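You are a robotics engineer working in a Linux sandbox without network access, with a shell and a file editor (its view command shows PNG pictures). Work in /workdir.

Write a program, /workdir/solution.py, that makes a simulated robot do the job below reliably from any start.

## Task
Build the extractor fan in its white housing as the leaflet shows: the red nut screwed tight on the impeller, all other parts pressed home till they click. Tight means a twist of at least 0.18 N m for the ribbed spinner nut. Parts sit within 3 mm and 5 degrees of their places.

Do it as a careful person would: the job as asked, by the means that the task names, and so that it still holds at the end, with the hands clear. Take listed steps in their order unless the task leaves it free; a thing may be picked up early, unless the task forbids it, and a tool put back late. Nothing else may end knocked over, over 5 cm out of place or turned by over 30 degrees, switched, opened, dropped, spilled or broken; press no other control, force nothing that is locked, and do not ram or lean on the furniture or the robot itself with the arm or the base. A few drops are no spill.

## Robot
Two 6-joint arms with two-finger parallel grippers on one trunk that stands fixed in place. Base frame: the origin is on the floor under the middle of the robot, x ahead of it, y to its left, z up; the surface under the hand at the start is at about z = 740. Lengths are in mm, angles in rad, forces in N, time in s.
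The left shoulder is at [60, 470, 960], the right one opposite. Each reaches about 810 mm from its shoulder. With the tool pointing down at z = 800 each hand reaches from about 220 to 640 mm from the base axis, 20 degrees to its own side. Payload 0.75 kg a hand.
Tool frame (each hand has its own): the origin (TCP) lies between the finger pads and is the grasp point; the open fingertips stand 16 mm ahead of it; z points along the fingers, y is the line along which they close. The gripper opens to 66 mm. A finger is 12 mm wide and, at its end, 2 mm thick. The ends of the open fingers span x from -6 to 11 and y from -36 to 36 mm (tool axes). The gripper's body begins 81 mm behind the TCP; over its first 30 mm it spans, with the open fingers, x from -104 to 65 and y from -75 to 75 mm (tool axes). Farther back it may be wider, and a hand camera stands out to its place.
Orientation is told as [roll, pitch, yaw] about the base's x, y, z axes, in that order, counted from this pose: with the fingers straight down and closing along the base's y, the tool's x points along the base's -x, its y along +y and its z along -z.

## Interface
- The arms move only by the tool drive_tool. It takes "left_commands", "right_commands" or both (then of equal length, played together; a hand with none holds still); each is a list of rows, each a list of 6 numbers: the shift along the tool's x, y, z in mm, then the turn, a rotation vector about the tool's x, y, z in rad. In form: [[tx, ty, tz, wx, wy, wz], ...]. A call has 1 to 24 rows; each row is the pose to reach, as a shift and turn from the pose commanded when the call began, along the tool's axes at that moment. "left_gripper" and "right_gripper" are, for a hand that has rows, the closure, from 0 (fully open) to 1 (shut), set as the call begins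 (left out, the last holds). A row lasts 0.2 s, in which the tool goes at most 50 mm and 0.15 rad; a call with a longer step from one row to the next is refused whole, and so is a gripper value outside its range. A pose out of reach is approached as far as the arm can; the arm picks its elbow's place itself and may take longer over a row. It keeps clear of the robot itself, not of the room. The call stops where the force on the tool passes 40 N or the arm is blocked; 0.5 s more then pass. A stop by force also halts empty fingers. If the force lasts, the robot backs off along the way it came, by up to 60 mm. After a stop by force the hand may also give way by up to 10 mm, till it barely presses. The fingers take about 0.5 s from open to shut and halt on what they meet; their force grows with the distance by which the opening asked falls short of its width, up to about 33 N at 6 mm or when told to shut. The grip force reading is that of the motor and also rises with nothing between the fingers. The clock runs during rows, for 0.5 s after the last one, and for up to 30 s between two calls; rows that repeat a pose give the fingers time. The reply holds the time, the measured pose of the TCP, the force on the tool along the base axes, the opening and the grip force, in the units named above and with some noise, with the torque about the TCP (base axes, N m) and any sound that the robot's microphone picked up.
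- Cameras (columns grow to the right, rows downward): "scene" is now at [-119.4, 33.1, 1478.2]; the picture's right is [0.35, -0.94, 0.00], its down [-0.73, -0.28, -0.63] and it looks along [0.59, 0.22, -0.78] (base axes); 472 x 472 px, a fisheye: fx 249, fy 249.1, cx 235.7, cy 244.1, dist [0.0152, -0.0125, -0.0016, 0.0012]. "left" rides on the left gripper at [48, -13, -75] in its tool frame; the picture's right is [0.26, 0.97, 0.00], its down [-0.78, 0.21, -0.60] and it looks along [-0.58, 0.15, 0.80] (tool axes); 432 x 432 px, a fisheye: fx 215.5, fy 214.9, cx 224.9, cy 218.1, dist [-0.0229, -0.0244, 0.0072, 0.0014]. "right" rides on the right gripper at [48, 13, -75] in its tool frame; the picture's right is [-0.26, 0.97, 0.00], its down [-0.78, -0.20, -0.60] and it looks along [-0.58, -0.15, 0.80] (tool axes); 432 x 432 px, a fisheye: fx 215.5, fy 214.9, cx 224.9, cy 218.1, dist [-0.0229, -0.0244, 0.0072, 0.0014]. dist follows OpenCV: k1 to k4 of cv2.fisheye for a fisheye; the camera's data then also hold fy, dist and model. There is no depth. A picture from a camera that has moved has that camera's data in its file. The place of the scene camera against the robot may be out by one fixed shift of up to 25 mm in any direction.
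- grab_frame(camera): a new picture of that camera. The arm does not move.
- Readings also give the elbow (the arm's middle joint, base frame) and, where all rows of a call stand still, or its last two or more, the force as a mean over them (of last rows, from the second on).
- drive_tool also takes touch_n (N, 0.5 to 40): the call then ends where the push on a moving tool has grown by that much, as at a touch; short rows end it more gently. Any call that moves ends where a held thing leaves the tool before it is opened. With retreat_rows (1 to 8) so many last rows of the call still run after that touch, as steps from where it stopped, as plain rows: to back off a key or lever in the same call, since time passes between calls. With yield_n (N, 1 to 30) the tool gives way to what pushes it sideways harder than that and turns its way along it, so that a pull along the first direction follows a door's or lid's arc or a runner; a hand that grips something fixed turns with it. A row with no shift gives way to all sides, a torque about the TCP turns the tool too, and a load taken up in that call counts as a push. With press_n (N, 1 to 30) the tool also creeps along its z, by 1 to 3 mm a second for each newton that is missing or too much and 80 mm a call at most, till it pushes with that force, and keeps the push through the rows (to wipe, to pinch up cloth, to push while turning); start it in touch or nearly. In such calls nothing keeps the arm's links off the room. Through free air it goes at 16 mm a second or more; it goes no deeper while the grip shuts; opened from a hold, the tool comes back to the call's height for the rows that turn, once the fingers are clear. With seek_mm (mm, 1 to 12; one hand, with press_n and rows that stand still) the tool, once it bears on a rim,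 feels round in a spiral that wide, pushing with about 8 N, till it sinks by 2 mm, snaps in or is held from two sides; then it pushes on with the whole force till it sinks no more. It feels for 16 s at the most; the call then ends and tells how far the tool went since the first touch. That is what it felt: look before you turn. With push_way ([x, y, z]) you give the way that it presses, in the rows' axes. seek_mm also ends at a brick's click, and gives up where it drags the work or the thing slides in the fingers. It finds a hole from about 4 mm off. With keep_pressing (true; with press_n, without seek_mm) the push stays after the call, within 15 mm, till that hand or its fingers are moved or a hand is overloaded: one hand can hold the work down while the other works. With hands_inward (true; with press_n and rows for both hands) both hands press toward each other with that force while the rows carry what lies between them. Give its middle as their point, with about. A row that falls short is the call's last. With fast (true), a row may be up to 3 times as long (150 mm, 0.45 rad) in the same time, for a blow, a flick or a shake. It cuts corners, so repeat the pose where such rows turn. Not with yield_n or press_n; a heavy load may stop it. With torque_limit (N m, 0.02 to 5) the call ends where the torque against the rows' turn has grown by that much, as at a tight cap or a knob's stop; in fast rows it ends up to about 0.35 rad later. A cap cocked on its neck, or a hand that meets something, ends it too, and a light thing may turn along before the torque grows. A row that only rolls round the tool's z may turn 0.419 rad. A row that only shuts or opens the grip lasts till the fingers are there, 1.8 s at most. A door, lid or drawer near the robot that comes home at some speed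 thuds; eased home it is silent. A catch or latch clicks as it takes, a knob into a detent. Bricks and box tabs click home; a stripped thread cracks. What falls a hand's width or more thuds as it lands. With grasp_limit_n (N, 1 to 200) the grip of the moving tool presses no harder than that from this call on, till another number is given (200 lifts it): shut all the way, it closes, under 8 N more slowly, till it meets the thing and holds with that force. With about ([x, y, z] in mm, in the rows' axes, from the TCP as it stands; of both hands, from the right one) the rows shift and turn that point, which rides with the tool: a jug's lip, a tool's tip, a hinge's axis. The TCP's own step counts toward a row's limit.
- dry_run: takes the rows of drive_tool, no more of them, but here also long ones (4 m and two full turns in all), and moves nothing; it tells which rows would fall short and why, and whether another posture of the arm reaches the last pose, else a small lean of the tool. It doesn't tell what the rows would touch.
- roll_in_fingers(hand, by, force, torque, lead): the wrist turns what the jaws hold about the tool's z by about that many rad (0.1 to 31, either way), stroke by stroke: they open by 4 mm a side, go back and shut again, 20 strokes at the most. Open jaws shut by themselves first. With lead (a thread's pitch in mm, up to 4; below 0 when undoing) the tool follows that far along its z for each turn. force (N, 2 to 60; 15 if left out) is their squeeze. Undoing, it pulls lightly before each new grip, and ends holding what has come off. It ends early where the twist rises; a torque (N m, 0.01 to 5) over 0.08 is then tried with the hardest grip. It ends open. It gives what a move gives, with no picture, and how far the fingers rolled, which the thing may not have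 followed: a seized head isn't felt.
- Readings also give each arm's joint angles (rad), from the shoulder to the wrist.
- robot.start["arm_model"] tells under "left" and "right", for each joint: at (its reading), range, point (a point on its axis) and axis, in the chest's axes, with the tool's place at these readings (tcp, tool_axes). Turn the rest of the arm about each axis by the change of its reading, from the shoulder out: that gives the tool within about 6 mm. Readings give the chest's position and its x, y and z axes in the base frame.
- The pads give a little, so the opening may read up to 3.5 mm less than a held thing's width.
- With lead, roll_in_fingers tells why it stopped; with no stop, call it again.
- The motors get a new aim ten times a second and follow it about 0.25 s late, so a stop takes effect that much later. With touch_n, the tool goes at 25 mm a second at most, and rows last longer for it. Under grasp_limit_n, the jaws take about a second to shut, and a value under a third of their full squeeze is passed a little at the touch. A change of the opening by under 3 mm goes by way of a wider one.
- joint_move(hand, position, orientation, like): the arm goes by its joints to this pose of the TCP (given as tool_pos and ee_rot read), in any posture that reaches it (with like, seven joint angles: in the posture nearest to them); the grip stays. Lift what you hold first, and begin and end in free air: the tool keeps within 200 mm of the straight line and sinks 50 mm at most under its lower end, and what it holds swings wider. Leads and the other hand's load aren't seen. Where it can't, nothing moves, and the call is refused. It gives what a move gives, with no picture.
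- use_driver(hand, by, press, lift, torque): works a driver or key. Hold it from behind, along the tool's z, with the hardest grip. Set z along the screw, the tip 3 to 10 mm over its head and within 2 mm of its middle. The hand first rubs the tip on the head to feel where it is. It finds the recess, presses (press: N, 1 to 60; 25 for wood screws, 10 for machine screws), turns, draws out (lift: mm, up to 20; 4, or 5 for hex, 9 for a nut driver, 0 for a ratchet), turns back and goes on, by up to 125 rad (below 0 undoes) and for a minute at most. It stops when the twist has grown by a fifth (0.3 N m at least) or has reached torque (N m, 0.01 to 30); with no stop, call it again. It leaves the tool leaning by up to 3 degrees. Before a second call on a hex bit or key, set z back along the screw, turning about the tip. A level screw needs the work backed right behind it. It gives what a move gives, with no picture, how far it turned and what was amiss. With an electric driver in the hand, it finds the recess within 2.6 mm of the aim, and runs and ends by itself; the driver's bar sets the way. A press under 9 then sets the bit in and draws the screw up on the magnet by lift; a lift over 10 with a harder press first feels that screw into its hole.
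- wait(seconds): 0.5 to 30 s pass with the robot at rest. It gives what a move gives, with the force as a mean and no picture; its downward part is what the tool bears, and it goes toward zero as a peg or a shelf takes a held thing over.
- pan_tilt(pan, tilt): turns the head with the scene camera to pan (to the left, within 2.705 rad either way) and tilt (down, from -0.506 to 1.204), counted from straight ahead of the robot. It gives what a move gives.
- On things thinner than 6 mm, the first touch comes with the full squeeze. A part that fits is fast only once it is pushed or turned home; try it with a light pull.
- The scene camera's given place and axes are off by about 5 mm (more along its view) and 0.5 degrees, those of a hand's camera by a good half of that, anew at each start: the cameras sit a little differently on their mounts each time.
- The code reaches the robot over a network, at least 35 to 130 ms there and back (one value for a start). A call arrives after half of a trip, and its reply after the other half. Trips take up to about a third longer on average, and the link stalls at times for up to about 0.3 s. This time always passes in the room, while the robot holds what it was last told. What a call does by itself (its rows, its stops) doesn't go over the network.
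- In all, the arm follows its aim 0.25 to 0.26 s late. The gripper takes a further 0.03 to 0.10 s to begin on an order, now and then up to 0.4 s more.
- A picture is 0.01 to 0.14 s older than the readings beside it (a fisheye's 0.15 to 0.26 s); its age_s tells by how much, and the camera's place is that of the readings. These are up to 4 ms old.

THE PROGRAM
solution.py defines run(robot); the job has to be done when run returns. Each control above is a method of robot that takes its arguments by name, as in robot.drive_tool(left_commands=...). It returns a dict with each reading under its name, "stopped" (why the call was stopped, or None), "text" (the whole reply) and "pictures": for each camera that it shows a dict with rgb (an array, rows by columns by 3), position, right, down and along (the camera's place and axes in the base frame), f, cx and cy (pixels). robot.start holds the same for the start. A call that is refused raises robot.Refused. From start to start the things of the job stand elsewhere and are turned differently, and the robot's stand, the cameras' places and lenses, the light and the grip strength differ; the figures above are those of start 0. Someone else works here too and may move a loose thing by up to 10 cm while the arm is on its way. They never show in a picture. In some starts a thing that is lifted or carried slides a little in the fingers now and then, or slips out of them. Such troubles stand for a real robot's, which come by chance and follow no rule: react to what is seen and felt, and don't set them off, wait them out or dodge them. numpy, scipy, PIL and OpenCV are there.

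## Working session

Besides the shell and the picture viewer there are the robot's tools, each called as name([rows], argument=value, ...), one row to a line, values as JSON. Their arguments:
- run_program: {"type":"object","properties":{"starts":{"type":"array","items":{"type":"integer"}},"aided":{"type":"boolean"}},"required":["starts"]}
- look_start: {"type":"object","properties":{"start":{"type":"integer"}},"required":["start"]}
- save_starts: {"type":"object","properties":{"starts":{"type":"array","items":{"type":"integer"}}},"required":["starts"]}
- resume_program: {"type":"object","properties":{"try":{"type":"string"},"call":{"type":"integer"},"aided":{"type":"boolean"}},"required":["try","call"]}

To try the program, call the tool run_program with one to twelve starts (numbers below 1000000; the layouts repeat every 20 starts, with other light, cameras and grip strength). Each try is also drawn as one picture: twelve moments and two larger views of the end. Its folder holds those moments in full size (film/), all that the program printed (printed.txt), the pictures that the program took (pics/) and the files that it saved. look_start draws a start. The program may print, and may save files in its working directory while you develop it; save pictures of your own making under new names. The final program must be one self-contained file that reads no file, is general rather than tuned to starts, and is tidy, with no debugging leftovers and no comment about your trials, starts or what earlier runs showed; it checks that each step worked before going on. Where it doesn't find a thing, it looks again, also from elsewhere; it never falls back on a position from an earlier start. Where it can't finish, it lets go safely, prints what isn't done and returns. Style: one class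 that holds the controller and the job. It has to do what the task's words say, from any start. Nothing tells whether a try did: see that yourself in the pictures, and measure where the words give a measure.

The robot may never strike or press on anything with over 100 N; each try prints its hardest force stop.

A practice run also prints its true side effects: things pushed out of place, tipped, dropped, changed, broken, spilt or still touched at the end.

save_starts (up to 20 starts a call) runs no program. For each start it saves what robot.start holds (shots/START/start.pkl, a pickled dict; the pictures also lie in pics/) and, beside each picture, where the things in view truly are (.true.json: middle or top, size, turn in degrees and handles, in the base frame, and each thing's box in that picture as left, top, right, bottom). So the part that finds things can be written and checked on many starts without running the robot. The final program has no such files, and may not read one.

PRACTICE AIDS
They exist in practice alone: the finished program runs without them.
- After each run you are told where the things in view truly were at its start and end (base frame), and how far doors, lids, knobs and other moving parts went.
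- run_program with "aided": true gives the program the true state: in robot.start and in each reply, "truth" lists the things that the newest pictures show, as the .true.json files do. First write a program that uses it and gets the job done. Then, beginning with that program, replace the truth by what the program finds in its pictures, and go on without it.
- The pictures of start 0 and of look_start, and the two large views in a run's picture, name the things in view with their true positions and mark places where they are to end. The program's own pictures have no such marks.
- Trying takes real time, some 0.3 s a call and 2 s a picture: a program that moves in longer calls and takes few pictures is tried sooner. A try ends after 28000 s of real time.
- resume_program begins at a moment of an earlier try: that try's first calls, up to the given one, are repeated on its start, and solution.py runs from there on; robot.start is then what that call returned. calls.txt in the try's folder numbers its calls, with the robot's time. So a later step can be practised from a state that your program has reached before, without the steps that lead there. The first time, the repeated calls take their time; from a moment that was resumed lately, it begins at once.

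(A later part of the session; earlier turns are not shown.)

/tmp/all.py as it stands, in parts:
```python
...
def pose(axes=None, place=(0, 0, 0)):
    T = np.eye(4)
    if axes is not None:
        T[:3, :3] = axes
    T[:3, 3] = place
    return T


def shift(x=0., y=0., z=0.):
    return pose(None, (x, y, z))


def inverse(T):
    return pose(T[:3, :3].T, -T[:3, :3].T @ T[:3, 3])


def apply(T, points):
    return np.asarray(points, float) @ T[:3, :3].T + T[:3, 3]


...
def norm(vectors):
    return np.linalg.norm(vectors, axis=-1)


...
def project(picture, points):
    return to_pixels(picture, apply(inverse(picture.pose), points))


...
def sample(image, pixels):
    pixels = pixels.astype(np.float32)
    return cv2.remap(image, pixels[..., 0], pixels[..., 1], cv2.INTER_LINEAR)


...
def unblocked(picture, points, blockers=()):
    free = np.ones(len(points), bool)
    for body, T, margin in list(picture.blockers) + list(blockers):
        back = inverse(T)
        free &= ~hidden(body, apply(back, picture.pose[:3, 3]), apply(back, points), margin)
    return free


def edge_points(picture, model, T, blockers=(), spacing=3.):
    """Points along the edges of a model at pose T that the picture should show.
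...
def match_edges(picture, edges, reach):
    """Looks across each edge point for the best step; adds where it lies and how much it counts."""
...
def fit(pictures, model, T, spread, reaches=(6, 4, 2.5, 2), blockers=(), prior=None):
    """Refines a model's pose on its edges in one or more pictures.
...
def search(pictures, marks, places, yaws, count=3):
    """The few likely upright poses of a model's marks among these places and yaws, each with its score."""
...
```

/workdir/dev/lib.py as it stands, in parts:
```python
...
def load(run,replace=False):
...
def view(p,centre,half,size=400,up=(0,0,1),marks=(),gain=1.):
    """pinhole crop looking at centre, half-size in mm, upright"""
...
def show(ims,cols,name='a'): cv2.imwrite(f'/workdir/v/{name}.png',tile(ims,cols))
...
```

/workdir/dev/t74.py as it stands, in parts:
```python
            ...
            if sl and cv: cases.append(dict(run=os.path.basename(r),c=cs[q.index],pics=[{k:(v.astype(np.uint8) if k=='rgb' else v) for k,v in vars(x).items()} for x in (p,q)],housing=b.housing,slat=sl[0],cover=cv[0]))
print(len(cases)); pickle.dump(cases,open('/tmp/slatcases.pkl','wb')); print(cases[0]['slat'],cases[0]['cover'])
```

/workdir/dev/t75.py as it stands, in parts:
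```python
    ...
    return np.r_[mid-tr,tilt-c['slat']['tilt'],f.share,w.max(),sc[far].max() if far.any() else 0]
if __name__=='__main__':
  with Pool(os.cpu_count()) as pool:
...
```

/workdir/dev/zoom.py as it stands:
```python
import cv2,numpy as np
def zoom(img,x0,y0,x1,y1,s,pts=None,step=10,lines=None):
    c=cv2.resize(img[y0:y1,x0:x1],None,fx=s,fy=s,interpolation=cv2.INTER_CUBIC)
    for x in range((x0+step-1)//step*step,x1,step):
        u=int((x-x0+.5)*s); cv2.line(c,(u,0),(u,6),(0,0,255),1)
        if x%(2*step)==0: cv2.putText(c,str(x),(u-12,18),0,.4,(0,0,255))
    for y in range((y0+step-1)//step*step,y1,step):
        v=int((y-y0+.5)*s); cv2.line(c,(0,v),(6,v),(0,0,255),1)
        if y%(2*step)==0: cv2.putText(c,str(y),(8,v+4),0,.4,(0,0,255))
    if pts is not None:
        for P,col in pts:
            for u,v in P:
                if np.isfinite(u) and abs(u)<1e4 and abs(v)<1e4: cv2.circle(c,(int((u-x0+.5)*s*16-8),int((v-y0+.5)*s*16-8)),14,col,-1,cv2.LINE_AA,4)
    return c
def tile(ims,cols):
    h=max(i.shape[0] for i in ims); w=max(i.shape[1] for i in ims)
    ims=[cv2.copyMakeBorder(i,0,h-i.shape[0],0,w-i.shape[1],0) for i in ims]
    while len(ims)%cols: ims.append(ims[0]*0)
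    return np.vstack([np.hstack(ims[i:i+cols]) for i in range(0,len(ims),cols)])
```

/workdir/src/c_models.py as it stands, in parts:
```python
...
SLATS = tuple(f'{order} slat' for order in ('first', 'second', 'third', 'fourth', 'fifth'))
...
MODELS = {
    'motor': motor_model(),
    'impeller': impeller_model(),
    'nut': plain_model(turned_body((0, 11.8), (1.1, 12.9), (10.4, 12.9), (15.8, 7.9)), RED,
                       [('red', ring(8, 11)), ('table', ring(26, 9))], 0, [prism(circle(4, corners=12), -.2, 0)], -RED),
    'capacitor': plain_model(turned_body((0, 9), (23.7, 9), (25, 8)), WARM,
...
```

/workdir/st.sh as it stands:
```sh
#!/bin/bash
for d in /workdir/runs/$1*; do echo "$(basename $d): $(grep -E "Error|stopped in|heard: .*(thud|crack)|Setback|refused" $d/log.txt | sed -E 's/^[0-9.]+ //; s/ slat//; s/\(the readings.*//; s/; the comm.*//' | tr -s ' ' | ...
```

run_program(starts=[31,53,70,84,85,86,87,88], aided=true)

```text
start 31: the program ran to its end; ended at 1738 s after 1265 calls; force stops 1, the hardest at 40 N; side effects: none; picture: runs/069_start31/film.png
truly, at the start (base frame, mm): fan impeller middle [616.0, 177.0, 753.0], turned -109.0 degrees; fan motor middle [416.0, 152.0, 776.0], turned -114.0 degrees; ribbed spinner nut middle [414.0, -354.0, 748.0], turned -85.0 degrees; timer module middle [746.0, -309.0, 752.0], turned -121.0 degrees; switch module middle [678.0, -299.0, 752.0], turned -101.0 degrees; fan cover middle [513.0, -229.0, 761.0], turned -90.0 degrees; grille slat middle [397.0, 332.0, 760.0], turned -93.0 degrees; grille slat middle [425.0, 330.0, 760.0], turned -93.0 degrees; grille slat middle [453.0, 329.0, 760.0], turned -93.0 degrees; grille slat middle [481.0, 327.0, 760.0], turned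 -93.0 degrees; grille slat middle [509.0, 326.0, 760.0], turned -93.0 degrees; slat stand middle [453.0, 329.0, 748.0], turned -93.0 degrees
truly, at the end (base frame, mm): fan cover middle [580.0, 0.0, 827.0], turned -90.0 degrees; grille slat middle [618.0, 0.0, 846.0], turned -90.0 degrees; grille slat middle [599.0, 0.0, 846.0], turned -90.0 degrees; grille slat middle [580.0, 0.0, 846.0], turned -90.0 degrees; grille slat middle [561.0, 0.0, 846.0], turned -90.0 degrees; grille slat middle [542.0, 0.0, 846.0], turned -90.0 degrees; slat stand middle [448.0, 329.0, 748.0], turned -93.0 degrees
Trying again: the fifth slat caught on the rim of a slot.
Trying again: the fifth slat caught on the rim of a slot.
The fan is built.

start 53: the program ran to its end; ended at 951 s after 637 calls; force stops 1, the hardest at 40 N; side effects: none; picture: runs/069_start53/film.png
truly, at the start (base frame, mm): fan impeller middle [589.0, 184.0, 753.0], turned -110.0 degrees; fan motor middle [414.0, 83.0, 776.0], turned -106.0 degrees; ribbed spinner nut middle [404.0, -359.0, 748.0], turned -65.0 degrees; capacitor middle [604.0, -390.0, 752.0], turned -101.0 degrees; timer module middle [757.0, -377.0, 752.0], turned -82.0 degrees; switch module middle [725.0, -301.0, 752.0], turned -93.0 degrees; fan cover middle [540.0, -247.0, 761.0], turned -87.0 degrees; grille slat middle [451.0, 323.0, 760.0], turned -65.0 degrees; grille slat middle [477.0, 334.0, 760.0], turned -65.0 degrees; grille slat middle [502.0, 346.0, 760.0], turned -65.0 degrees; grille slat middle [528.0, 358.0, 760.0], turned -65.0 degrees; grille slat middle [553.0, 369.0, 760.0], turned -65.0 degrees
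truly, at the end (base frame, mm): fan impeller middle [580.0, -1.0, 801.0], turned 122.0 degrees; ribbed spinner nut middle [580.0, 0.0, 822.0], turned -130.0 degrees; capacitor middle [604.0, -390.0, 752.0], turned -101.0 degrees; timer module middle [757.0, -377.0, 752.0], turned -82.0 degrees; switch module middle [725.0, -301.0, 752.0], turned -93.0 degrees; fan cover middle [540.0, -247.0, 761.0], turned -87.0 degrees; grille slat middle [451.0, 323.0, 760.0], turned -65.0 degrees; grille slat middle [477.0, 334.0, 760.0], turned -65.0 degrees; grille slat middle [502.0, 346.0, 760.0], turned -65.0 degrees; grille slat middle [528.0, 358.0, 760.0], turned -65.0 degrees; grille slat middle [553.0, 369.0, 760.0], turned -65.0 degrees; slat stand middle [502.0, 346.0, 748.0], turned -65.0 degrees
Trying again: the nut did not click home.
Trying again: the nut did not click home.
Trying again: the nut did not click home.
Trying again: the nut did not click home.
Stopped: the nut did not click home. Not done: nut, capacitor, timer, switch, cover, first slat, second slat, third slat, fourth slat, fifth slat

start 70: the program ran to its end; ended at 1432 s after 1072 calls; force stops 0; side effects: none; picture: runs/069_start70/film.png
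truly, at the start (base frame, mm): fan impeller middle [641.0, 214.0, 753.0], turned -91.0 degrees; fan motor middle [539.0, 224.0, 776.0], turned -73.0 degrees; ribbed spinner nut middle [601.0, -440.0, 748.0], turned -75.0 degrees; capacitor middle [438.0, -390.0, 752.0], turned -72.0 degrees; timer module middle [601.0, -375.0, 752.0], turned -90.0 degrees; switch module middle [727.0, -369.0, 752.0], turned -123.0 degrees; fan cover middle [552.0, -248.0, 761.0], turned -93.0 degrees; grille slat middle [426.0, 335.0, 760.0], turned -67.0 degrees; grille slat middle [452.0, 346.0, 760.0], turned -67.0 degrees; grille slat middle [477.0, 357.0, 760.0], turned -67.0 degrees; grille slat middle [503.0, 368.0, 760.0], turned -67.0 degrees; grille slat middle [529.0, 379.0, 760.0], turned -67.0 degrees
truly, at the end (base frame, mm): fan impeller middle [579.0, -1.0, 801.0], turned 82.0 degrees; ribbed spinner nut middle [580.0, 0.0, 822.0], turned -167.0 degrees; timer module middle [580.0, -72.0, 819.0], turned -90.0 degrees; fan cover middle [580.0, 0.0, 827.0], turned -90.0 degrees; grille slat middle [618.0, 0.0, 846.0], turned -90.0 degrees; grille slat middle [599.0, 0.0, 846.0], turned -90.0 degrees; grille slat middle [580.0, 0.0, 846.0], turned -90.0 degrees; grille slat middle [561.0, 0.0, 846.0], turned -90.0 degrees; grille slat middle [542.0, 0.0, 846.0], turned -90.0 degrees; slat stand middle [473.0, 356.0, 748.0], turned -67.0 degrees
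The fan is built.

start 84: the program ran to its end; ended at 1501 s after 1065 calls; force stops 0; side effects: none; picture: runs/069_start84/film.png
truly, at the start (base frame, mm): fan impeller middle [560.0, 175.0, 753.0], turned -88.0 degrees; fan motor middle [417.0, 179.0, 776.0], turned -74.0 degrees; ribbed spinner nut middle [391.0, -360.0, 748.0], turned -59.0 degrees; capacitor middle [448.0, -386.0, 752.0], turned -88.0 degrees; timer module middle [640.0, -405.0, 752.0], turned -90.0 degrees; switch module middle [726.0, -288.0, 752.0], turned -116.0 degrees; fan cover middle [551.0, -243.0, 761.0], turned -76.0 degrees; grille slat middle [527.0, 391.0, 760.0], turned -115.0 degrees; grille slat middle [552.0, 380.0, 760.0], turned -115.0 degrees; grille slat middle [577.0, 368.0, 760.0], turned -115.0 degrees; grille slat middle [603.0, 356.0, 760.0], turned -115.0 degrees; grille slat middle [628.0, 345.0, 760.0], turned -115.0 degrees
truly, at the end (base frame, mm): fan impeller middle [581.0, 0.0, 801.0], turned -171.0 degrees; fan motor middle [580.0, 0.0, 786.0], turned -178.0 degrees; ribbed spinner nut middle [580.0, 0.0, 822.0], turned -118.0 degrees; timer module middle [580.0, -72.0, 819.0], turned -90.0 degrees; fan cover middle [580.0, 0.0, 827.0], turned -90.0 degrees; grille slat middle [618.0, 0.0, 846.0], turned 90.0 degrees; grille slat middle [599.0, 0.0, 846.0], turned 90.0 degrees; grille slat middle [580.0, 0.0, 846.0], turned 90.0 degrees; grille slat middle [561.0, 0.0, 846.0], turned 90.0 degrees; grille slat middle [542.0, 0.0, 846.0], turned 90.0 degrees; slat stand middle [580.0, 367.0, 748.0], turned -114.0 degrees
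The fan is built.

start 85: the program ran to its end; ended at 1510 s after 1150 calls; force stops 1, the hardest at 40 N; side effects: none; picture: runs/069_start85/film.png
truly, at the start (base frame, mm): fan impeller middle [561.0, 208.0, 753.0], turned -117.0 degrees; fan motor middle [459.0, 61.0, 776.0], turned -72.0 degrees; ribbed spinner nut middle [375.0, -373.0, 748.0], turned -111.0 degrees; timer module middle [756.0, -319.0, 752.0], turned -91.0 degrees; switch module middle [655.0, -440.0, 752.0], turned -73.0 degrees; fan cover middle [523.0, -223.0, 761.0], turned -81.0 degrees; grille slat middle [554.0, 354.0, 760.0], turned -58.0 degrees; grille slat middle [577.0, 369.0, 760.0], turned -58.0 degrees; grille slat middle [601.0, 384.0, 760.0], turned -58.0 degrees; grille slat middle [625.0, 399.0, 760.0], turned -58.0 degrees; grille slat middle [649.0, 413.0, 760.0], turned -58.0 degrees
truly, at the end (base frame, mm): fan impeller middle [581.0, -1.0, 801.0], turned 170.0 degrees; fan motor middle [580.0, 0.0, 786.0], turned 164.0 degrees; ribbed spinner nut middle [580.0, 0.0, 822.0], turned -151.0 degrees; timer module middle [580.0, -72.0, 818.0], turned -90.0 degrees; fan cover middle [580.0, 0.0, 827.0], turned -90.0 degrees; grille slat middle [618.0, 0.0, 846.0], turned -90.0 degrees; grille slat middle [599.0, 0.0, 846.0], turned -90.0 degrees; grille slat middle [580.0, 0.0, 846.0], turned -90.0 degrees; grille slat middle [561.0, 0.0, 846.0], turned -90.0 degrees; grille slat middle [542.0, 0.0, 846.0], turned -90.0 degrees; slat stand middle [598.0, 382.0, 748.0], turned -57.0 degrees
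The fan is built.

start 86: the program ran to its end; ended at 1493 s after 1112 calls; force stops 0; side effects: none; picture: runs/069_start86/film.png
truly, at the start (base frame, mm): fan impeller middle [619.0, 243.0, 753.0], turned -87.0 degrees; fan motor middle [397.0, 56.0, 776.0], turned -114.0 degrees; ribbed spinner nut middle [400.0, -266.0, 748.0], turned -53.0 degrees; capacitor middle [556.0, -420.0, 752.0], turned -97.0 degrees; timer module middle [670.0, -276.0, 752.0], turned -83.0 degrees; switch module middle [603.0, -441.0, 752.0], turned -114.0 degrees; fan cover middle [535.0, -255.0, 761.0], turned -89.0 degrees; grille slat middle [543.0, 369.0, 760.0], turned -80.0 degrees; grille slat middle [571.0, 374.0, 760.0], turned -80.0 degrees; grille slat middle [598.0, 379.0, 760.0], turned -80.0 degrees; grille slat middle [626.0, 384.0, 760.0], turned -80.0 degrees; grille slat middle [654.0, 389.0, 760.0], turned -80.0 degrees
truly, at the end (base frame, mm): fan cover middle [580.0, 0.0, 827.0], turned -90.0 degrees; grille slat middle [618.0, 0.0, 846.0], turned -90.0 degrees; grille slat middle [599.0, 0.0, 846.0], turned -90.0 degrees; grille slat middle [580.0, 0.0, 846.0], turned -90.0 degrees; grille slat middle [561.0, 0.0, 846.0], turned -90.0 degrees; grille slat middle [542.0, -11.0, 838.0], turned -90.0 degrees; slat stand middle [599.0, 379.0, 748.0], turned -80.0 degrees
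Trying again: the fifth slat caught on the rim of a slot.
Trying again: the fifth slat is not in its slots.
Trying again: the fifth slat is not in its slots.
Trying again: the fifth slat is not in its slots.
Stopped: the fifth slat is not in its slots. Not done: fifth slat

start 87: the program ran to its end; ended at 1521 s after 1095 calls; force stops 2, the hardest at 40 N; side effects: none; picture: runs/069_start87/film.png
truly, at the start (base frame, mm): fan impeller middle [634.0, 221.0, 753.0], turned -95.0 degrees; fan motor middle [489.0, 127.0, 776.0], turned -55.0 degrees; ribbed spinner nut middle [434.0, -409.0, 748.0], turned -57.0 degrees; timer module middle [681.0, -298.0, 752.0], turned -94.0 degrees; switch module middle [722.0, -343.0, 752.0], turned -117.0 degrees; fan cover middle [537.0, -240.0, 761.0], turned -84.0 degrees; grille slat middle [408.0, 335.0, 760.0], turned -77.0 degrees; grille slat middle [435.0, 342.0, 760.0], turned -77.0 degrees; grille slat middle [462.0, 348.0, 760.0], turned -77.0 degrees; grille slat middle [489.0, 354.0, 760.0], turned -77.0 degrees; grille slat middle [517.0, 360.0, 760.0], turned -77.0 degrees; slat stand middle [462.0, 348.0, 748.0], turned -77.0 degrees
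truly, at the end (base frame, mm): fan impeller middle [581.0, 0.0, 801.0], turned -157.0 degrees; fan motor middle [580.0, 0.0, 786.0], turned -108.0 degrees; ribbed spinner nut middle [580.0, 0.0, 822.0], turned -101.0 degrees; timer module middle [580.0, -72.0, 819.0], turned -90.0 degrees; fan cover middle [580.0, 0.0, 827.0], turned -90.0 degrees; grille slat middle [618.0, 0.0, 846.0], turned -90.0 degrees; grille slat middle [599.0, 0.0, 846.0], turned -90.0 degrees; grille slat middle [580.0, 0.0, 846.0], turned -90.0 degrees; grille slat middle [561.0, 0.0, 846.0], turned -90.0 degrees; grille slat middle [542.0, 0.0, 846.0], turned -90.0 degrees; slat stand middle [461.0, 347.0, 748.0], turned -77.0 degrees
The fan is built.

start 88: the program ran to its end; ended at 1551 s after 1125 calls; force stops 0; side effects: none; picture: runs/069_start88/film.png
truly, at the start (base frame, mm): fan impeller middle [555.0, 232.0, 753.0], turned -86.0 degrees; fan motor middle [451.0, 178.0, 776.0], turned -79.0 degrees; ribbed spinner nut middle [491.0, -397.0, 748.0], turned -116.0 degrees; timer module middle [590.0, -433.0, 752.0], turned -109.0 degrees; switch module middle [775.0, -362.0, 752.0], turned -121.0 degrees; fan cover middle [575.0, -225.0, 761.0], turned -74.0 degrees; grille slat middle [549.0, 373.0, 760.0], turned -91.0 degrees; grille slat middle [577.0, 372.0, 760.0], turned -91.0 degrees; grille slat middle [605.0, 371.0, 760.0], turned -91.0 degrees; grille slat middle [633.0, 371.0, 760.0], turned -91.0 degrees; grille slat middle [661.0, 370.0, 760.0], turned -91.0 degrees
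truly, at the end (base frame, mm): fan impeller middle [581.0, 0.0, 801.0], turned 164.0 degrees; fan motor middle [580.0, 0.0, 786.0], turned -173.0 degrees; ribbed spinner nut middle [580.0, 0.0, 822.0], turned 161.0 degrees; timer module middle [580.0, -72.0, 819.0], turned -89.0 degrees; fan cover middle [580.0, 0.0, 827.0], turned -90.0 degrees; grille slat middle [618.0, 0.0, 846.0], turned -90.0 degrees; grille slat middle [599.0, 0.0, 846.0], turned -90.0 degrees; grille slat middle [580.0, 0.0, 846.0], turned -90.0 degrees; grille slat middle [561.0, 0.0, 846.0], turned -90.0 degrees; grille slat middle [542.0, 0.0, 846.0], turned -90.0 degrees; slat stand middle [605.0, 371.0, 748.0], turned -92.0 degrees
The fan is built.
```

```bash
cd /workdir && ./st.sh 069; grep -v -E "picture|align|housing (left|right)|calibrated| go " runs/069_start53/log.txt | awk '/RESULT impeller/{f=1} f' | grep -E "stroke|heard|stopped|Setback|measure nut|truth.*motor|blades" | cut -c1-170 | head -70
```

```text
069_start31:  c588 !! heard: pop | stopped in row 5 (right hand): the force on the tool passed its limit at 40 N ; c1016 !! stopped in row 2 (left hand): the held thing left the tool;c1208 Setback the fifth caught on the rim of a slot;c1232 Setback the fifth caught on the rim of a slot; | c124 c175 c620 c699 c779 c833 c876 c939 c1001 c1083 c1147 c1263  | D: -139 178 134 90 46 45 2 -13 -13 -13 -16 -17 -16 -17 -19 -20 
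069_start53:  c415 !! stopped in row 6 (right hand): the force on the tool passed its limit at 40 N ;c463 Setback the nut did not click home;c504 Setback the nut did not click home;c549 Setback the nut did not click home;c591 Setback the nut did not click home;c635 Setback the nut did not click home; | c128 c172  | D: 1 0 -4 
069_start70:  | c139 c185 c488 c564 c619 c677 c717 c778 c844 c906 c995 c1070  | D: 62 18 -8 -9 -10 -11 -11 
069_start84:  | c121 c164 c477 c557 c608 c671 c708 c773 c834 c926 c995 c1063  | D: 135 92 66 66 61 60 60 
069_start85:  c472 !! stopped in row 7 (right hand): the force on the tool passed its limit at 40 N ; | c123 c166 c504 c585 c638 c689 c728 c787 c891 c983 c1074 c1148  | D: 105 66 48 48 47 45 45 
069_start86:  c253 !! stopped in row 12 (right hand): the held thing left the tool;c1085 Setback the fifth caught on the rim of a slot;c1093 Setback the fifth is not in its slots;c1099 Setback the fifth is not in its slots;c1105 Setback the fifth is not in its slots;c1111 Setback the fifth is not in its slots; | c124 c170 c517 c600 c655 c705 c744 c805 c866 c928 c1018  | D: 61 53 53 46 46 
069_start87:  c479 !! heard: pop | stopped in row 6 (right hand): the force on the tool passed its limit at 40 N ; c510 !! heard: snap | stopped in row 7 (right hand): the force on the tool passed its limit at 40 N ; | c128 c170 c520 c596 c645 c693 c731 c794 c861 c925 c991 c1093  | D: 32 15 11 10 7 
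069_start88:  | c127 c169 c537 c615 c667 c751 c801 c865 c930 c994 c1052 c1123  | D: 33 -7 -23 -23 -26 -25 -26 
288.7 c199 measure nut 0.73 37 [ 2.81 -0.22 -0.49  0.42  0.14 -0.  ] T[ 2.1  0.7 31.  -0.1  0.5 54.1] [26, 21, 15, 23, 11, 13]
293.9 c205 measure nut 0.72 36 [0.31 0.16 0.44 0.41 0.17 0.  ] T[ 1.7  0.9 31.1  0.3  0.9 54. ] [25, 10, 15, 27, 17, 18]
310.9 c221 stroke False False 23.70 [1.68 1.26 8.59] 1 
315.4 c227 measure nut 0.72 54 [-0.24 -0.31 -0.25  0.01 -0.01 -0.  ] T[ 0.1 -0.4 16.3  0.  -0.  54.1] [32, 38]
319.7 c230 stroke False False 24.00 [0.89 4.97 6.71] 1 
326.6 c234 stroke False True 24.60 [ 3.79 -0.12  3.05] 1 
336.7 c238 stroke False False 23.40 [ 2.83 -0.31 -2.99] 1 
347.1 c242 stroke False True 24.60 [ 3.18 -0.22  0.45] 1 
357.9 c247 stroke False True 23.40 [ 4.52 -0.27  3.68] 1 
368.0 c251 stroke False False 25.10 [ 3.36 -0.32 -1.16] 1 
375.6 c255 stroke False False 24.30 [1.03 3.7  7.32] 1 
382.9 c259 stroke False True 23.40 [ 4.81 -0.07  2.49] 1 
393.1 c263 stroke False True 24.20 [ 3.68 -0.22  0.3 ] 1 
405.6 c270 stroke False True 23.40 [ 2.48 -0.45  0.49] 1 
409.0 c275 measure nut 0.30 19 [ 0.05  0.06  0.35 -0.06  0.03  0.  ] T[ 0.1  0.1 14.4 -0.1  0.   0. ] [5, 5]
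412.9 c280 measure nut 0.59 44 [-0.23 -0.19  0.41 -0.01 -0.    0.  ] T[-0.2 -0.2 14.4 -0.  -0.   0. ] [26, 31]
422.8 c285 stroke False False 28.60 [-0.14  1.63 -2.39] 1 
426.8 c289 stroke False False 24.50 [ 0.54  2.42 -2.57] 1 
433.5 c293 stroke False True 23.50 [4.68 0.08 2.96] 1 
443.7 c297 stroke False True 25.00 [ 2.08 -0.51  0.  ] 1 
453.6 c301 stroke False True 23.40 [ 3.33 -0.21  0.32] 1 
463.9 c305 stroke False True 24.30 [ 3.06 -0.19  0.14] 1 
474.0 c309 stroke False True 23.40 [ 1.9 -0.5 -0.5] 1 
484.2 c313 stroke False True 25.30 [ 2.25 -0.32 -0.1 ] 1 
496.9 c320 stroke False True 23.40 [ 3.85 -0.39  3.18] 1 
507.3 c324 stroke False True 24.80 [ 2.65 -0.49 -0.07] 1 
510.7 c329 measure nut 0.37 23 [-0.15  0.01  0.29  0.04  0.06  0.  ] T[-0.1  0.  12.5  0.   0.1  0. ] [8, 6]
520.1 c332 stroke False False 23.40 [ 3.08 -0.47 -0.93] 1 
530.3 c336 stroke False True 23.80 [ 3.11 -0.3   1.54] 1 
540.6 c340 stroke False True 24.80 [ 3.38 -0.37  2.67] 1 
551.0 c344 stroke False True 23.40 [ 2.32 -0.54  0.68] 1 
561.2 c348 stroke False True 25.10 [ 2.01 -0.51  0.47] 1 
571.4 c352 stroke False False 23.40 [ 1.67 -0.43 -0.9 ] 1 
580.2 c356 stroke False True 24.80 [ 1.97 -0.48  0.31] 1 
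590.3 c360 stroke False False 23.40 [ 1.87 -0.46 -0.84] 1 
599.9 c365 stroke False True 24.20 [ 3.18 -0.2  -0.22] 1 
610.2 c369 stroke False False 23.40 [ 1.99 -0.38 -1.45] 1 
613.4 c374 measure nut 0.34 21 [-0.08 -0.22 -0.17  0.04 -0.03 -0.  ] T[-0.1 -0.2 10.   0.  -0.  -0. ] [7, 0]
624.1 c378 stroke False True 24.30 [ 2.43 -0.35  0.3 ] 1 
634.3 c382 stroke False True 23.40 [ 1.04 -0.55 -0.65] 1 
644.4 c386 stroke False True 25.10 [ 2.47 -0.49  0.3 ] 1 
654.6 c390 stroke False True 23.40 [ 1.97 -0.48 -0.43] 1 
664.9 c394 stroke False True 24.50 [ 2.75 -0.01  2.  ] 1 
675.0 c398 stroke False False 24.00 [ 2.96 -0.12 -1.19] 1 
   truth impeller 580 0 801 y169 t0; motor 580 0 786 y-80 t0; nut 580 0 822 y-55 t0
   truth impeller 580 0 801 y154 t0; motor 580 0 786 y-95 t0; nut 580 0 822 y-94 t0
685.8 c406 stroke True True 23.20 [2.3  0.08 1.81] 1 n-94 m-95 i154 D1 z814.0
688.1 c409 blades 15.83
   c415 !! stopped in row 6 (right hand): the force on the tool passed its limit at 40 N (the readings are from after the stop); the commanded pose is now the measured on
   truth impeller 580 0 801 y140 t0; motor 580 0 786 y-109 t0; nut 580 0 822 y-109 t0
697.0 c416 stroke True True 23.50 [2.36 1.34 2.46] 1 n-109 m-109 i140 D0 z814.0
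700.1 c420 blades 13.91
   c426 !! heard: pop
   truth impeller 580 0 801 y122 t0; motor 580 0 786 y-127 t0; nut 580 0 822 y-131 t0
709.6 c427 stroke True True 24.00 [ 1.91 -0.73  2.38] 0 n-131 m-127 i122 D-4 z814.0
   c428 !! heard: pop
711.9 c430 blades 18.85
   c437 !! heard: snap
752.1 c463 Setback the nut did not click home
759.8 c471 measure nut 0.64 30 [ 0.54 -0.27 -0.36 -0.11  0.01  0.  ] T[ 0.5 -0.3  8.6 -0.1  0.   0. ] [19, 14]
798.7 c504 Setback the nut did not click home
806.2 c512 measure nut 0.52 25 [ 0.49 -0.23 -0.3  -0.08  0.1   0.  ] T[ 0.5 -0.2  8.7 -0.1  0.1  0. ] [13, 13]
848.3 c549 Setback the nut did not click home
   truth motor 580 0 786 y-126 t0
856.0 c557 measure nut 0.57 26 [ 0.59 -0.17 -0.36 -0.06  0.06  0.  ] T[ 0.6 -0.2  8.6 -0.1  0.1  0. ] [11, 14]
895.5 c591 Setback the nut did not click home
904.0 c600 measure nut 0.51 23 [ 0.17 -0.33 -0.22 -0.04  0.02  0.  ] T[ 0.2 -0.3  8.8 -0.   0.   0. ] [11, 10]
943.4 c635 Setback the nut did not click home
```

```bash
cd /workdir && awk '/RESULT fourth/{f=1} f' runs/069_start86/log.txt | grep -v -E "picture| go |watch|align" | cut -c1-170 | head -60
```

```text
1377.0 c1018 RESULT fourth slat 9
1378.0 c1019 checkpoint fourth
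   truth slat 561 0 846 y-90 t0
1383.4 c1022 near stand 0.76 314 0.01 T[607.  377.3 739.6   0.   -0.    9.3]
1386.1 c1025 near stand 0.74 366 0.51 T[607.1 377.3 739.5   0.   -0.    9.2]
1388.5 c1028 near stand 0.63 244 0.61 T[607.  377.1 739.4   0.   -0.    9.2]
1389.6 c1029 settled left 1 [ 0.   -0.17 -0.65 -0.01  0.13 -0.17]
1391.9 c1031 gripped fifth slat 3.70 [ -3.65  -0.    44.03 -99.66 -99.66  42.31] True
1409.7 c1040 settled left 1 [-0.09  0.72 -0.04  0.23 -0.06  0.14]
   truth slat 543 -2 875 y-90 t0; slat stand 599 379 748 y-80 t0
   truth slat 543 -2 875 y-91 t0
1412.8 c1045 measure fifth slat 0.63 133 [-0.29  2.68  1.21  0.35 -0.   -0.08] T[-38.    0.6  60.8  -0.1  -0.   -0.4] [61, 83, 57, 34, 40, 32, 8, 20, 74, 37, 76, 16, 9, 1
1419.1 c1047 settled left 0 [ 0.49 -0.2  -0.47 -0.11 -0.24 -0.  ]
1420.0 c1048 lower 0.00 [-0.66 -0.05 17.36] 3.70
1421.0 c1049 lower 0 [-0.86  0.22 15.51] 3.70
1421.9 c1050 lower 0 [-0.02  0.25 15.03] 3.70
1422.8 c1051 lower 2.50 [-0.16 -0.2  13.84] 3.70
1423.8 c1052 lower 2.50 [-0.12 -0.2  13.73] 3.70
1423.8 c1052 sweep 0.00 [ 1.62  1.6  13.73]
1424.8 c1053 sweep -3.00 [ 1.65  1.48 13.74]
1425.7 c1054 sweep -6.00 [ 1.52  1.36 13.73]
1426.7 c1055 sweep -9.00 [ 1.43  1.11 13.71]
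1427.6 c1056 sweep -12.00 [-2.26 -2.61 11.52]
1428.7 c1057 lower 2.50 [-2.37 -1.19  8.4 ] 3.70
1429.8 c1058 lower 0.00 [-1.02 -1.05  6.08] 3.90
1430.7 c1059 lower 0.00 [-1.07 -1.16  6.01] 3.70
1431.7 c1060 lower 2.50 [-1.04 -1.16  5.91] 3.70
1432.6 c1061 lower 4 [-0.96 -1.52  5.97] 3.70
   truth slat 543 -5 852 y-90 t6
1434.6 c1064 measure fifth slat 0.47 58 [-0.1  -0.3  -1.45  0.03 -0.    0.  ] T[-38.1  -0.3  29.5   0.   -0.    0. ] [27, 11, 2, 24, 26, 4, 21, 27, 7, 26, 24, 26, 9, 18, 
1434.6 c1064 ends [0.58 0.51] [-0.8  -2.08  5.77] 48.19
1441.9 c1071 measure fifth slat 0.66 199 [-0.18 -3.37  6.39 -6.13  0.    0.12] T[-38.2  -3.4  37.4  -6.2   0.    0.1] [36, 102, 132, 119, 56, 116, 107, 108, 36, 105, 63, 
1441.9 c1071 ends [ 1.95 14.83]
1451.5 c1076 settled right 1 [-0.62  0.59  0.27  0.28  0.02 -0.02]
1452.5 c1077 lower 0.00 [0.44 0.24 7.17] 0.00
1453.4 c1078 lower 0 [1.25 0.43 6.93] 0.00
1454.4 c1079 lower 2.50 [-2.95 -2.61 -7.26] 0.00
1460.4 c1085 Setback the fifth slat caught on the rim of a slot
   truth slat 542 -11 838 y-90 t21
1468.1 c1093 measure fifth slat 0.30 64 [ 0.07  0.69 10.32 -0.13  0.    0.01] T[-37.9   0.7  41.3  -0.1   0.    0. ] [13, 9, 4, 6, 17, 5, 8, 13, 4, 12, 19, 14, 8, 9, 15, 
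1468.1 c1093 ends None
1468.1 c1093 Setback the fifth slat is not in its slots
1474.2 c1099 measure fifth slat 0.35 55 [ 0.23 -0.42 12.66  0.16  0.01 -0.01] T[-37.8  -0.4  43.7   0.2   0.   -0. ] [6, 11, 10, 5, 5, 7, 11, 13, 8, 6, 6, 19, 7, 5, 10, 1
1474.2 c1099 ends None
1474.2 c1099 Setback the fifth slat is not in its slots
1481.5 c1105 measure fifth slat 0.28 54 [ 0.75 -3.31 11.03 -1.21  0.01  0.01] T[-37.2  -3.3  42.   -1.2   0.    0. ] [11, 12, 9, 3, 10, 12, 8, 11, 10, 9, 4, 15, 9, 11, 2,
1481.5 c1105 ends None
1481.5 c1105 Setback the fifth slat is not in its slots
1488.7 c1111 measure fifth slat 0.30 60 [-0.17 -2.5  -1.76 -2.06 -0.    0.  ] T[-38.2  -2.5  29.2  -2.1  -0.    0. ] [17, 5, 9, 8, 5, 10, 9, 9, 5, 5, 16, 18, 4, 14, 14, 1
1488.7 c1111 ends None
1488.7 c1111 Setback the fifth slat is not in its slots
```

```bash
cd /workdir/dev && cat > t76.py <<'EOF'
import re,glob,sys,os
for r in sorted(f for p in sys.argv[1:] for f in glob.glob('/workdir/runs/%s*/log.txt'%p)):
    L=open(r).read().split('\n'); cur=None; name=os.path.basename(os.path.dirname(r)); along=''
    def out():
        if cur and cur.get('s'): print(name[:3]+name[9:],cur['n'],'al',cur['al'],'| low',cur.get('low'),'| sw',' '.join('%.0f'%z for z in cur['s']),'|',' '.join(cur['e']))
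    truth=''
    for l in L:
        m=re.search(r'gripped (\w+) slat \S+ \[(.*?)\]',l)
        if m: along=m[2].split()[2]
        if l.startswith('   truth'):
            t=[x for x in l[9:].split('; ') if x.startswith('slat') and x.split()[1].isdigit() and int(x.split()[3])>830]
            if t: truth=t[0] if len(t)==1 else max(t,key=lambda x:int(x.split()[3]))
        m=re.search(r'c(\d+) measure (\w+) slat .*T\[(.*?)\] \[(.*)\]',l)
        if m and len(m[4].split(','))>20:
            out(); cur=dict(n=m[2][:3]+m[1],al=along[:3],s=[],e=['ey%+.1f'%(float(m[3].split()[1])-int(truth.split()[2])) if truth else '']); continue
        if cur is None: continue
        m=re.search(r' sweep \S+ \[(.*?)\]',l)
        if m: cur['s'].append(float(m[1].split()[2]))
        m=re.search(r' ends (None|\[.*?\])( \[(.*?)\])?',l)
        if m: cur['e'].append('(%s%s %s)'%(' '.join('%.0f'%float(x) for x in m[1].strip('[]').split()) if m[1]!='None' else 'N',' z%.1f'%float(m[3].split()[2]) if m[3] else '',','.join(truth.split()[i] for i in (2,3,5)) if truth else ''))
        if 'heard' in l and len(cur['e'])<3 : cur['e'].append(l.split('heard: ')[1][:4])
        if 'RESULT' in l: out(); cur=None
    out()
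EOF
python3 t76.py 063 066 069 | sed 's/| low None //' | awk '{n++; split($0,a,"|"); split(a[2],s," "); if (s[2]>=12 || $0~/t[2-9]|t1[0-9]|N/) print; else ok++} END{print n, ok}'; python3 t76.py 063 066 069 | sed 's/| low None //' | awk '{split($0,a,"|"); split(a[2],s," "); printf "%s\n", s[2]}' | sort -n | uniq -c | tr '\n' ';'
```

```text
06335 fir724 al 63. | sw 3 | ey-0.6 (6 9 z2.7 1,851,t10) (2 3 0,847,t0)
06335 thi841 al 63. | sw 10 10 8 3 | ey-0.6 (6 1 z2.5 0,849,t2) (3 3 0,847,t0)
06335 fou903 al 46. | sw 8 6 3 | ey-0.7 (4 0 z2.0 0,848,t2) (3 3 0,847,t0)
06345 fir691 al 63. | sw 4 | ey-0.4 snap (1 1 z0.9 0,846,t2) (1 1 0,846,t0)
06345 sec754 al 63. | sw 5 | ey-0.9 (1 9 z1.3 1,850,t4) (2 2 0,847,t0)
06345 fou905 al 33. | sw 8 8 7 7 7 | ey-1.5 (6 1 z3.2 0,849,t3) (3 3 0,847,t0)
06345 fif1021 al 20. | sw 14 13 12 10 9 | ey+1.4 (2 12 z8.5 -3,852,t6) (1 13 z8.3 -1,852,t6)
06345 fif1059 al 20. | sw 14 14 14 13 13 | ey+0.6 (5 15 z7.6 -2,852,t6)
06345 fif1090 al 20. | sw 13 5 3 | ey+1.9 snap (0 2 z2.5 -3,872,t5) (2 3 -3,872,t5)
06350 fir756 al 62. | sw 10 10 7 7 7 | ey-0.4 (5 6 z4.0 1,850,t11) (2 2 0,847,t0)
06350 thi884 al 63. | sw 10 10 10 9 6 | ey-0.8 (4 1 z1.2 0,848,t2) (3 3 0,847,t0)
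06352 fir793 al 63. | sw 11 10 9 7 6 | ey-0.2 pop snap (3 5 z3.5 1,848,t9) (2 2 0,847,t0)
06352 fif1106 al 20. | sw 7 7 4 | ey+0.1 (8 3 z3.6 0,848,t2) (1 0 0,847,t0)
06354 fir724 al 63. | sw 5 | ey-0.2 (3 8 z3.0 1,849,t9) (2 2 0,847,t0)
06354 thi849 al 63. | sw 10 6 3 | ey-0.6 (5 2 z2.2 0,848,t2) (2 3 0,847,t0)
06354 fif1006 al 53. | sw 4 | ey+0.1 (0 9 z2.9 1,850,t3) (2 4 0,847,t0)
06355 fir722 al 63. | sw 11 3 | ey-0.8 (9 8 z4.7 0,852,t9) (2 3 0,847,t0)
06674 fir907 al 63. | sw 4 | ey+0.5 (3 9 z4.5 0,851,t10) (2 2 0,847,t0)
06674 sec970 al 63. | sw 3 | ey-0.7 (4 2 z2.1 0,848,t2) (2 3 0,847,t0)
06677 fir1049 al 63. | sw 14 10 9 7 4 | ey-0.3 (2 4 z-0.3 0,848,t5) (2 2 0,847,t0)
06677 fif1352 al 20. | sw 13 13 13 13 9 | ey+1.2 (2 13 z7.5 -4,852,t6)
06677 fif1381 al 20. | sw 7 7 7 7 7 | ey+0.8 (2 13 z7.3 -3,852,t6)
06677 fif1411 al 20. | sw 14 14 14 13 12 | ey-1.6 snap (2 1 z2.1 0,846,t0) (2 3 0,846,t0)
06680 fir829 al 63. | sw 10 10 10 9 9 | ey-0.9 (4 5 z3.3 0,849,t4) (2 2 0,847,t0)
06680 sec894 al 63. | sw 10 10 9 3 | ey-1.3 (8 3 z5.3 0,851,t3) (2 2 0,847,t0)
06680 fou1058 al 20. | sw 7 7 7 6 7 | ey-0.8 (10 1 z5.5 0,851,t4) (4 3 0,847,t0)
06681 fir899 al 63. | sw 10 4 | ey-0.9 snap (1 2 z1.1 0,846,t2) (1 2 0,846,t0)
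06681 sec964 al 63. | sw 3 | ey-0.3 (4 2 z2.5 0,848,t2) (2 3 0,847,t0)
06681 thi1027 al 63. | sw 11 11 11 11 7 | ey-0.9 (1 5 z-0.2 0,848,t2) (2 3 0,847,t0)
06681 fou1092 al 20. | sw -1 | ey-10.2 (9 9 z-1.3 12,844,t15) pop (N 0,846,t0) (12 14 0,846,t0) (12 13 15,834,t72) (N 15,834,t73) (11 12 15,834,t73)
06682 fir812 al 63. | sw 10 9 9 6 5 | ey-1.1 (3 3 z2.1 0,847,t6) (2 4 0,847,t0)
06682 fou1040 al 33. | sw 7 2 | ey+0.1 (5 2 z1.7 0,848,t2) (3 4 0,847,t0)
06931 fir903 al 63. | sw 10 5 | ey-0.4 (1 2 z0.6 0,846,t6) (-0 0 0,846,t0)
06931 thi1043 al 63. | sw 10 10 9 7 6 | ey-1.2 (4 7 z6.2 1,852,t2) (1 1 0,847,t0)
06931 fou1109 al 33. | sw 7 7 7 3 | ey-0.5 (4 0 z2.6 0,848,t2) (3 3 0,847,t0)
06931 fif1174 al 20. | sw 20 18 14 | ey+1.4 (1 1 z13.8 -4,858,t1) (3 14 -4,852,t6) (1 13 -1,852,t6) (1 0 0,846,t0)
06970 fir744 al 62. | sw 10 9 7 4 | ey-0.2 (5 6 z3.2 0,850,t10) (2 2 1,847,t0)
06970 thi871 al 63. | sw 10 10 9 6 3 | ey-0.8 (5 1 z2.2 0,848,t2) (3 3 0,847,t0)
06970 fif1022 al 20. | sw 13 12 4 | ey+0.9 snap (2 2 z2.4 0,846,t0) (3 3 0,846,t0)
06984 fir737 al 63. | sw 10 10 10 8 7 | ey-1.2 (4 5 z3.4 1,849,t9) (2 2 0,847,t0)
06984 sec802 al 63. | sw 10 10 6 3 | ey-1.0 (5 1 z2.3 0,848,t2) (2 3 0,847,t0)
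06984 fou954 al 33. | sw 8 8 8 8 6 | ey-0.3 (5 1 z3.1 0,848,t2) (3 3 0,847,t0)
06985 fir754 al 63. | sw 4 | ey-0.6 (7 2 z3.8 0,849,t5) (2 2 0,847,t0)
06985 fif1101 al 21. | sw 13 13 12 12 3 | ey+1.0 (6 5 z3.4 0,847,t1) (5 5 0,847,t0)
06986 fir771 al 63. | sw 20 11 10 10 9 | ey-0.3 (7 8 z7.9 1,852,t11) (2 2 0,847,t0)
06986 sec833 al 63. | sw 10 3 | ey-0.6 (6 2 z3.1 0,849,t3) (2 2 0,847,t0)
06986 fif1045 al 44. | sw 14 14 14 14 12 | ey+2.6 (1 1 z5.8 -5,852,t6) (2 15 -5,852,t6) (N -11,838,t21) (N -11,838,t21) (N -11,838,t21) (N -11,838,t21)
06987 fir758 al 63. | sw 10 10 10 9 6 | ey-1.0 (6 3 z3.4 0,849,t5) (2 2 0,847,t0)
06987 sec821 al 63. | sw 10 9 10 8 3 | ey-1.0 (5 1 z2.9 0,849,t3) (2 2 0,847,t0)
06987 fif1018 al 20. | sw 14 13 13 13 10 | ey+1.4 (2 14 z7.4 -6,852,t6)
06987 fif1047 al 20. | sw 14 6 3 | ey+0.5 snap (1 4 z2.5 0,846,t0) (1 2 0,846,t0)
06988 fir827 al 63. | sw 5 5 | ey-1.1 (4 5 z4.1 1,849,t10) (1 2 0,847,t0)
06988 sec892 al 63. | sw 3 | ey-1.0 (5 0 z2.3 0,848,t2) (2 2 0,847,t0)
06988 thi956 al 62. | sw 11 10 5 3 | ey-0.5 (4 0 z3.0 0,848,t2) (2 3 0,847,t0)
06988 fif1079 al 22. | sw 12 3 | ey+1.5 (5 9 z5.6 0,851,t2) (2 3 0,847,t0)
93 38
      1 -1;      1 -0;      1 2;      4 3;      8 4;      5 5;      7 7;      6 8;      4 9;     31 10;     11 11;      1 12;      4 13;      7 14;      2 20;
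```

```bash
cd /workdir/dev && python3 t74.py >/dev/null && cat > t77.py <<'EOF'
from lib import *
C=pickle.load(open('/tmp/slatcases.pkl','rb')); ims=[]
for key in sys.argv[1:]:
    c=[c for c in C if c['run'][:3]+c['run'][9:]+':%d'%c['c']==key][0]
    pics=[Record(**p) for p in c['pics']]
    for p in pics: p.rgb=p.rgb.astype(np.float32)
    p=pics[0]; name,held=p.held['left']; T=p.tools['left']@held
    hiders=[(body,X,1.) for n,X in p.places.items() if n not in(name,'cover') for body in MODELS[n].bodies or [MODELS[n].hull]]+[(t,c['housing'],0.) for t in MODELS['cover'].teeth]
    fits=[fit(pics,MODELS[name],T@shift(x,y),np.array([1,4,3,.06,.003,.006]),(8,5,3,2,1.5),hiders) for x in (0,-1.5,1.5) for y in (0,3,-3)]
    print(key,[(int(f.count*f.share),round((inverse(c['housing'])@f.pose)[1,3],1)) for f in fits],c['slat']['centre'],c['cover']['centre'],c['housing'][:3,3])
    F=max(fits,key=lambda f:f.count*f.share).pose
    for p,at,half in ((pics[0],[0,63,8],25),(pics[1],[0,63,8],25),(pics[1],[0,-63,8],25)):
        e=match_edges(p,edge_points(p,MODELS[name],F,hiders),2)
        ims.append(view(p,apply(F,at),half,380,marks=[(apply(F,e.points),(0,255,0))]))
show(ims,3)
EOF
python3 t77.py 06986:1045 06987:1018 06987:821
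```

```text
06986:1045 [(62, -3.7), (75, 0.9), (59, -3.8), (62, -3.7), (74, 1.0), (38, -4.0), (56, -3.7), (83, 0.6), (64, -3.8)] [543.0, -2.0, 875.0] [580.0, 0.0, 827.0] [585.97  -3.17 805.12]
06987:1018 [(115, 0.4), (33, 4.5), (117, 0.4), (127, 0.4), (134, 0.4), (39, -2.4), (41, -1.5), (35, 4.3), (113, 0.3)] [542.0, -1.0, 870.0] [580.0, 0.0, 827.0] [579.27   2.78 807.27]
06987:821 [(127, -3.0), (125, -2.9), (124, -3.0), (116, -2.9), (124, -2.9), (121, -2.9), (114, -3.0), (82, -1.2), (123, -3.0)] [598.0, -2.0, 871.0] [580.0, 0.0, 827.0] [579.27   2.78 807.27]
```

View /workdir/v/a.png

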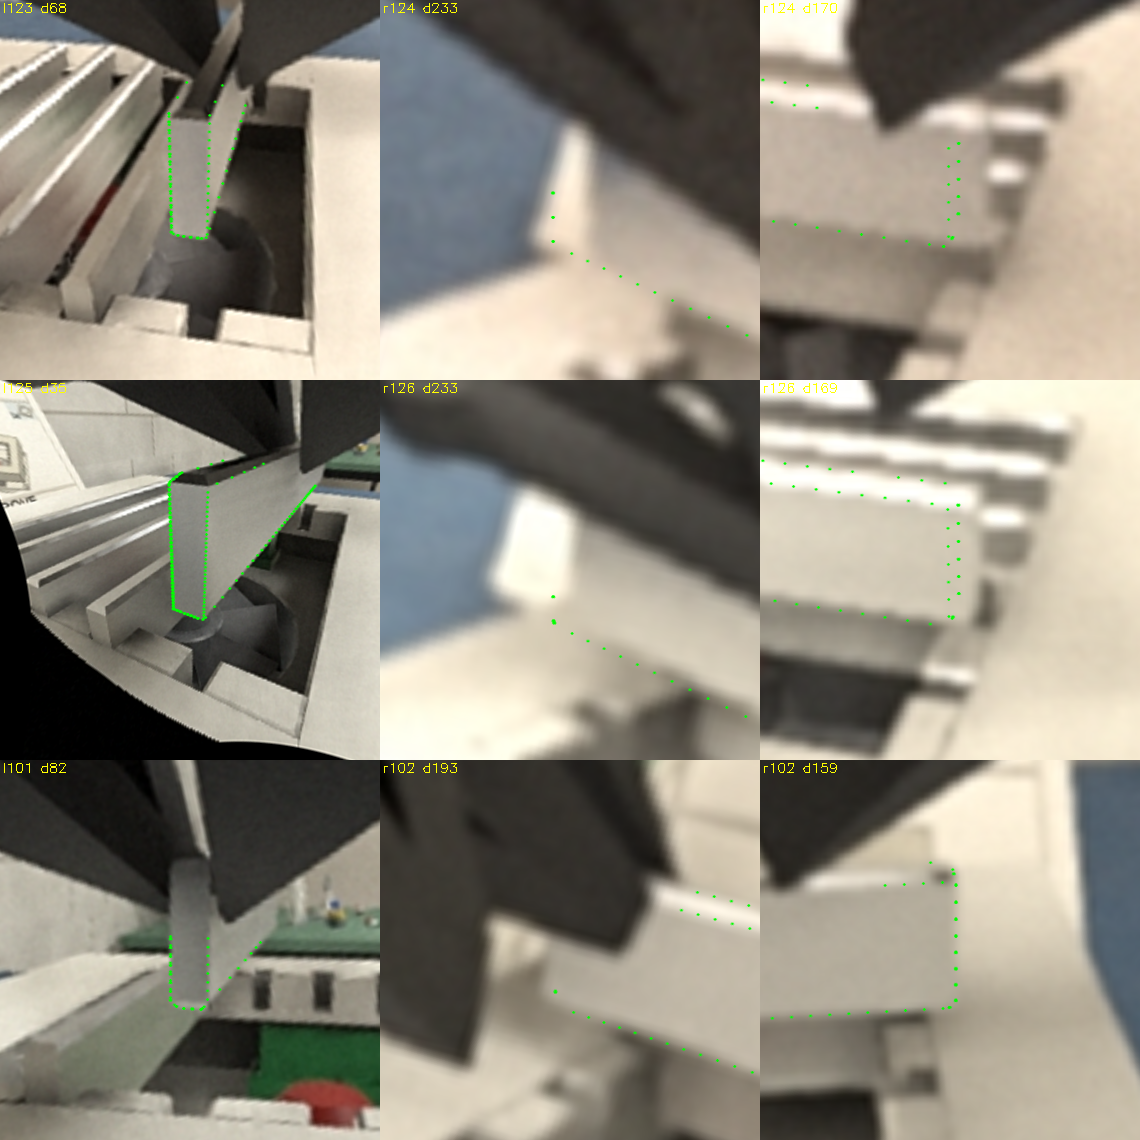

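```bash
cd /workdir/dev && cat > t78.py <<'EOF'
from lib import *
from multiprocessing import Pool
C=pickle.load(open('/tmp/slatcases.pkl','rb'))
def end_of(p,F):
    """first step in the colour of the slat's face toward its -y end"""
    side=np.sign(apply(inverse(F),p.pose[:3,3])[0])
    ys=np.arange(-55,-72,-.25); zs=np.arange(3,16.1,1.)
    X=apply(F,np.array([[[2.5*side,y,z] for y in ys] for z in zs]))
    free=unblocked(p,X.reshape(-1,3)).reshape(X.shape[:2]).all(1)
    if free.sum()<4: return np.nan,0
    v=sample(p.rgb,project(p,X))[free]
    step=norm(v[:,6:]-v[:,:-6]).mean(0); yy=ys[3:-3]
    base=np.median(step[:8])
    for i in range(1,len(step)-1):
        if step[i]>base*1.5+5 and step[i]>=step[i-1] and step[i]>step[i+1]: return yy[i]+63.5,step[i]
    return np.nan,0
def one(c):
    pics=[Record(**p) for p in c['pics']]
    for p in pics: p.rgb=p.rgb.astype(np.float32)
    p=pics[0]; name,held=p.held['left']; T=p.tools['left']@held
    hiders=[(body,X,1.) for n,X in p.places.items() if n not in(name,'cover') for body in MODELS[n].bodies or [MODELS[n].hull]]+[(t,c['housing'],0.) for t in MODELS['cover'].teeth]
    sp=np.array([1,4,3,.06,.003,.006]); ty=c['slat']['centre'][1]-c['cover']['centre'][1]
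    fits=[fit(pics,MODELS[name],T@shift(x),sp,(8,5,3,2,1.5),hiders) for x in (0,-1.5,1.5)]
    F=max(fits,key=lambda f:f.count*f.share).pose
    y=lambda F: apply(inverse(c['housing'])@F,[0,0,10])[1]-ty
    G=F@shift(y=-y(F))
    L=fit(pics[:1],MODELS[name],G,sp,(5,3,2,1.5),hiders); R=fit(pics[1:],MODELS[name],G,sp,(3,2,1.5),hiders)
    e,s=end_of(pics[1],F)
    return [SLATS.index(name),c['slat']['tilt'],y(F),y(L.pose),y(R.pose),y(F)+e,s]
if __name__=='__main__':
    with Pool(2) as pool: E=np.array(pool.map(one,C))
    for k in range(5):
        e=E[(E[:,0]==k)&(E[:,1]<3)][:,2:]; print(k,len(e),'mean',np.nanmean(e,0),'sd',np.nanstd(e,0),'nan',np.isnan(e[:,3]).sum(),np.nanmin(e[:,3]),np.nanmax(e[:,3]))
    print(E[E[:,0]==4][:,1:])
EOF
OMP_NUM_THREADS=1 OPENBLAS_NUM_THREADS=1 python3 t78.py
```

```text
/workdir/dev/t78.py:33: RuntimeWarning: Mean of empty slice
  e=E[(E[:,0]==k)&(E[:,1]<3)][:,2:]; print(k,len(e),'mean',np.nanmean(e,0),'sd',np.nanstd(e,0),'nan',np.isnan(e[:,3]).sum(),np.nanmin(e[:,3]),np.nanmax(e[:,3]))
numpy/lib/_nanfunctions_impl.py:2015: RuntimeWarning: Degrees of freedom <= 0 for slice.
  var = nanvar(a, axis=axis, dtype=dtype, out=out, ddof=ddof,
Traceback (most recent call last):
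  File "/workdir/dev/t78.py", line 33, in <module>
    e=E[(E[:,0]==k)&(E[:,1]<3)][:,2:]; print(k,len(e),'mean',np.nanmean(e,0),'sd',np.nanstd(e,0),'nan',np.isnan(e[:,3]).sum(),np.nanmin(e[:,3]),np.nanmax(e[:,3]))
                                                                                                                              ~~~~~~~~~^^^^^^^^
ValueError: zero-size array to reduction operation fmin which has no identity
```

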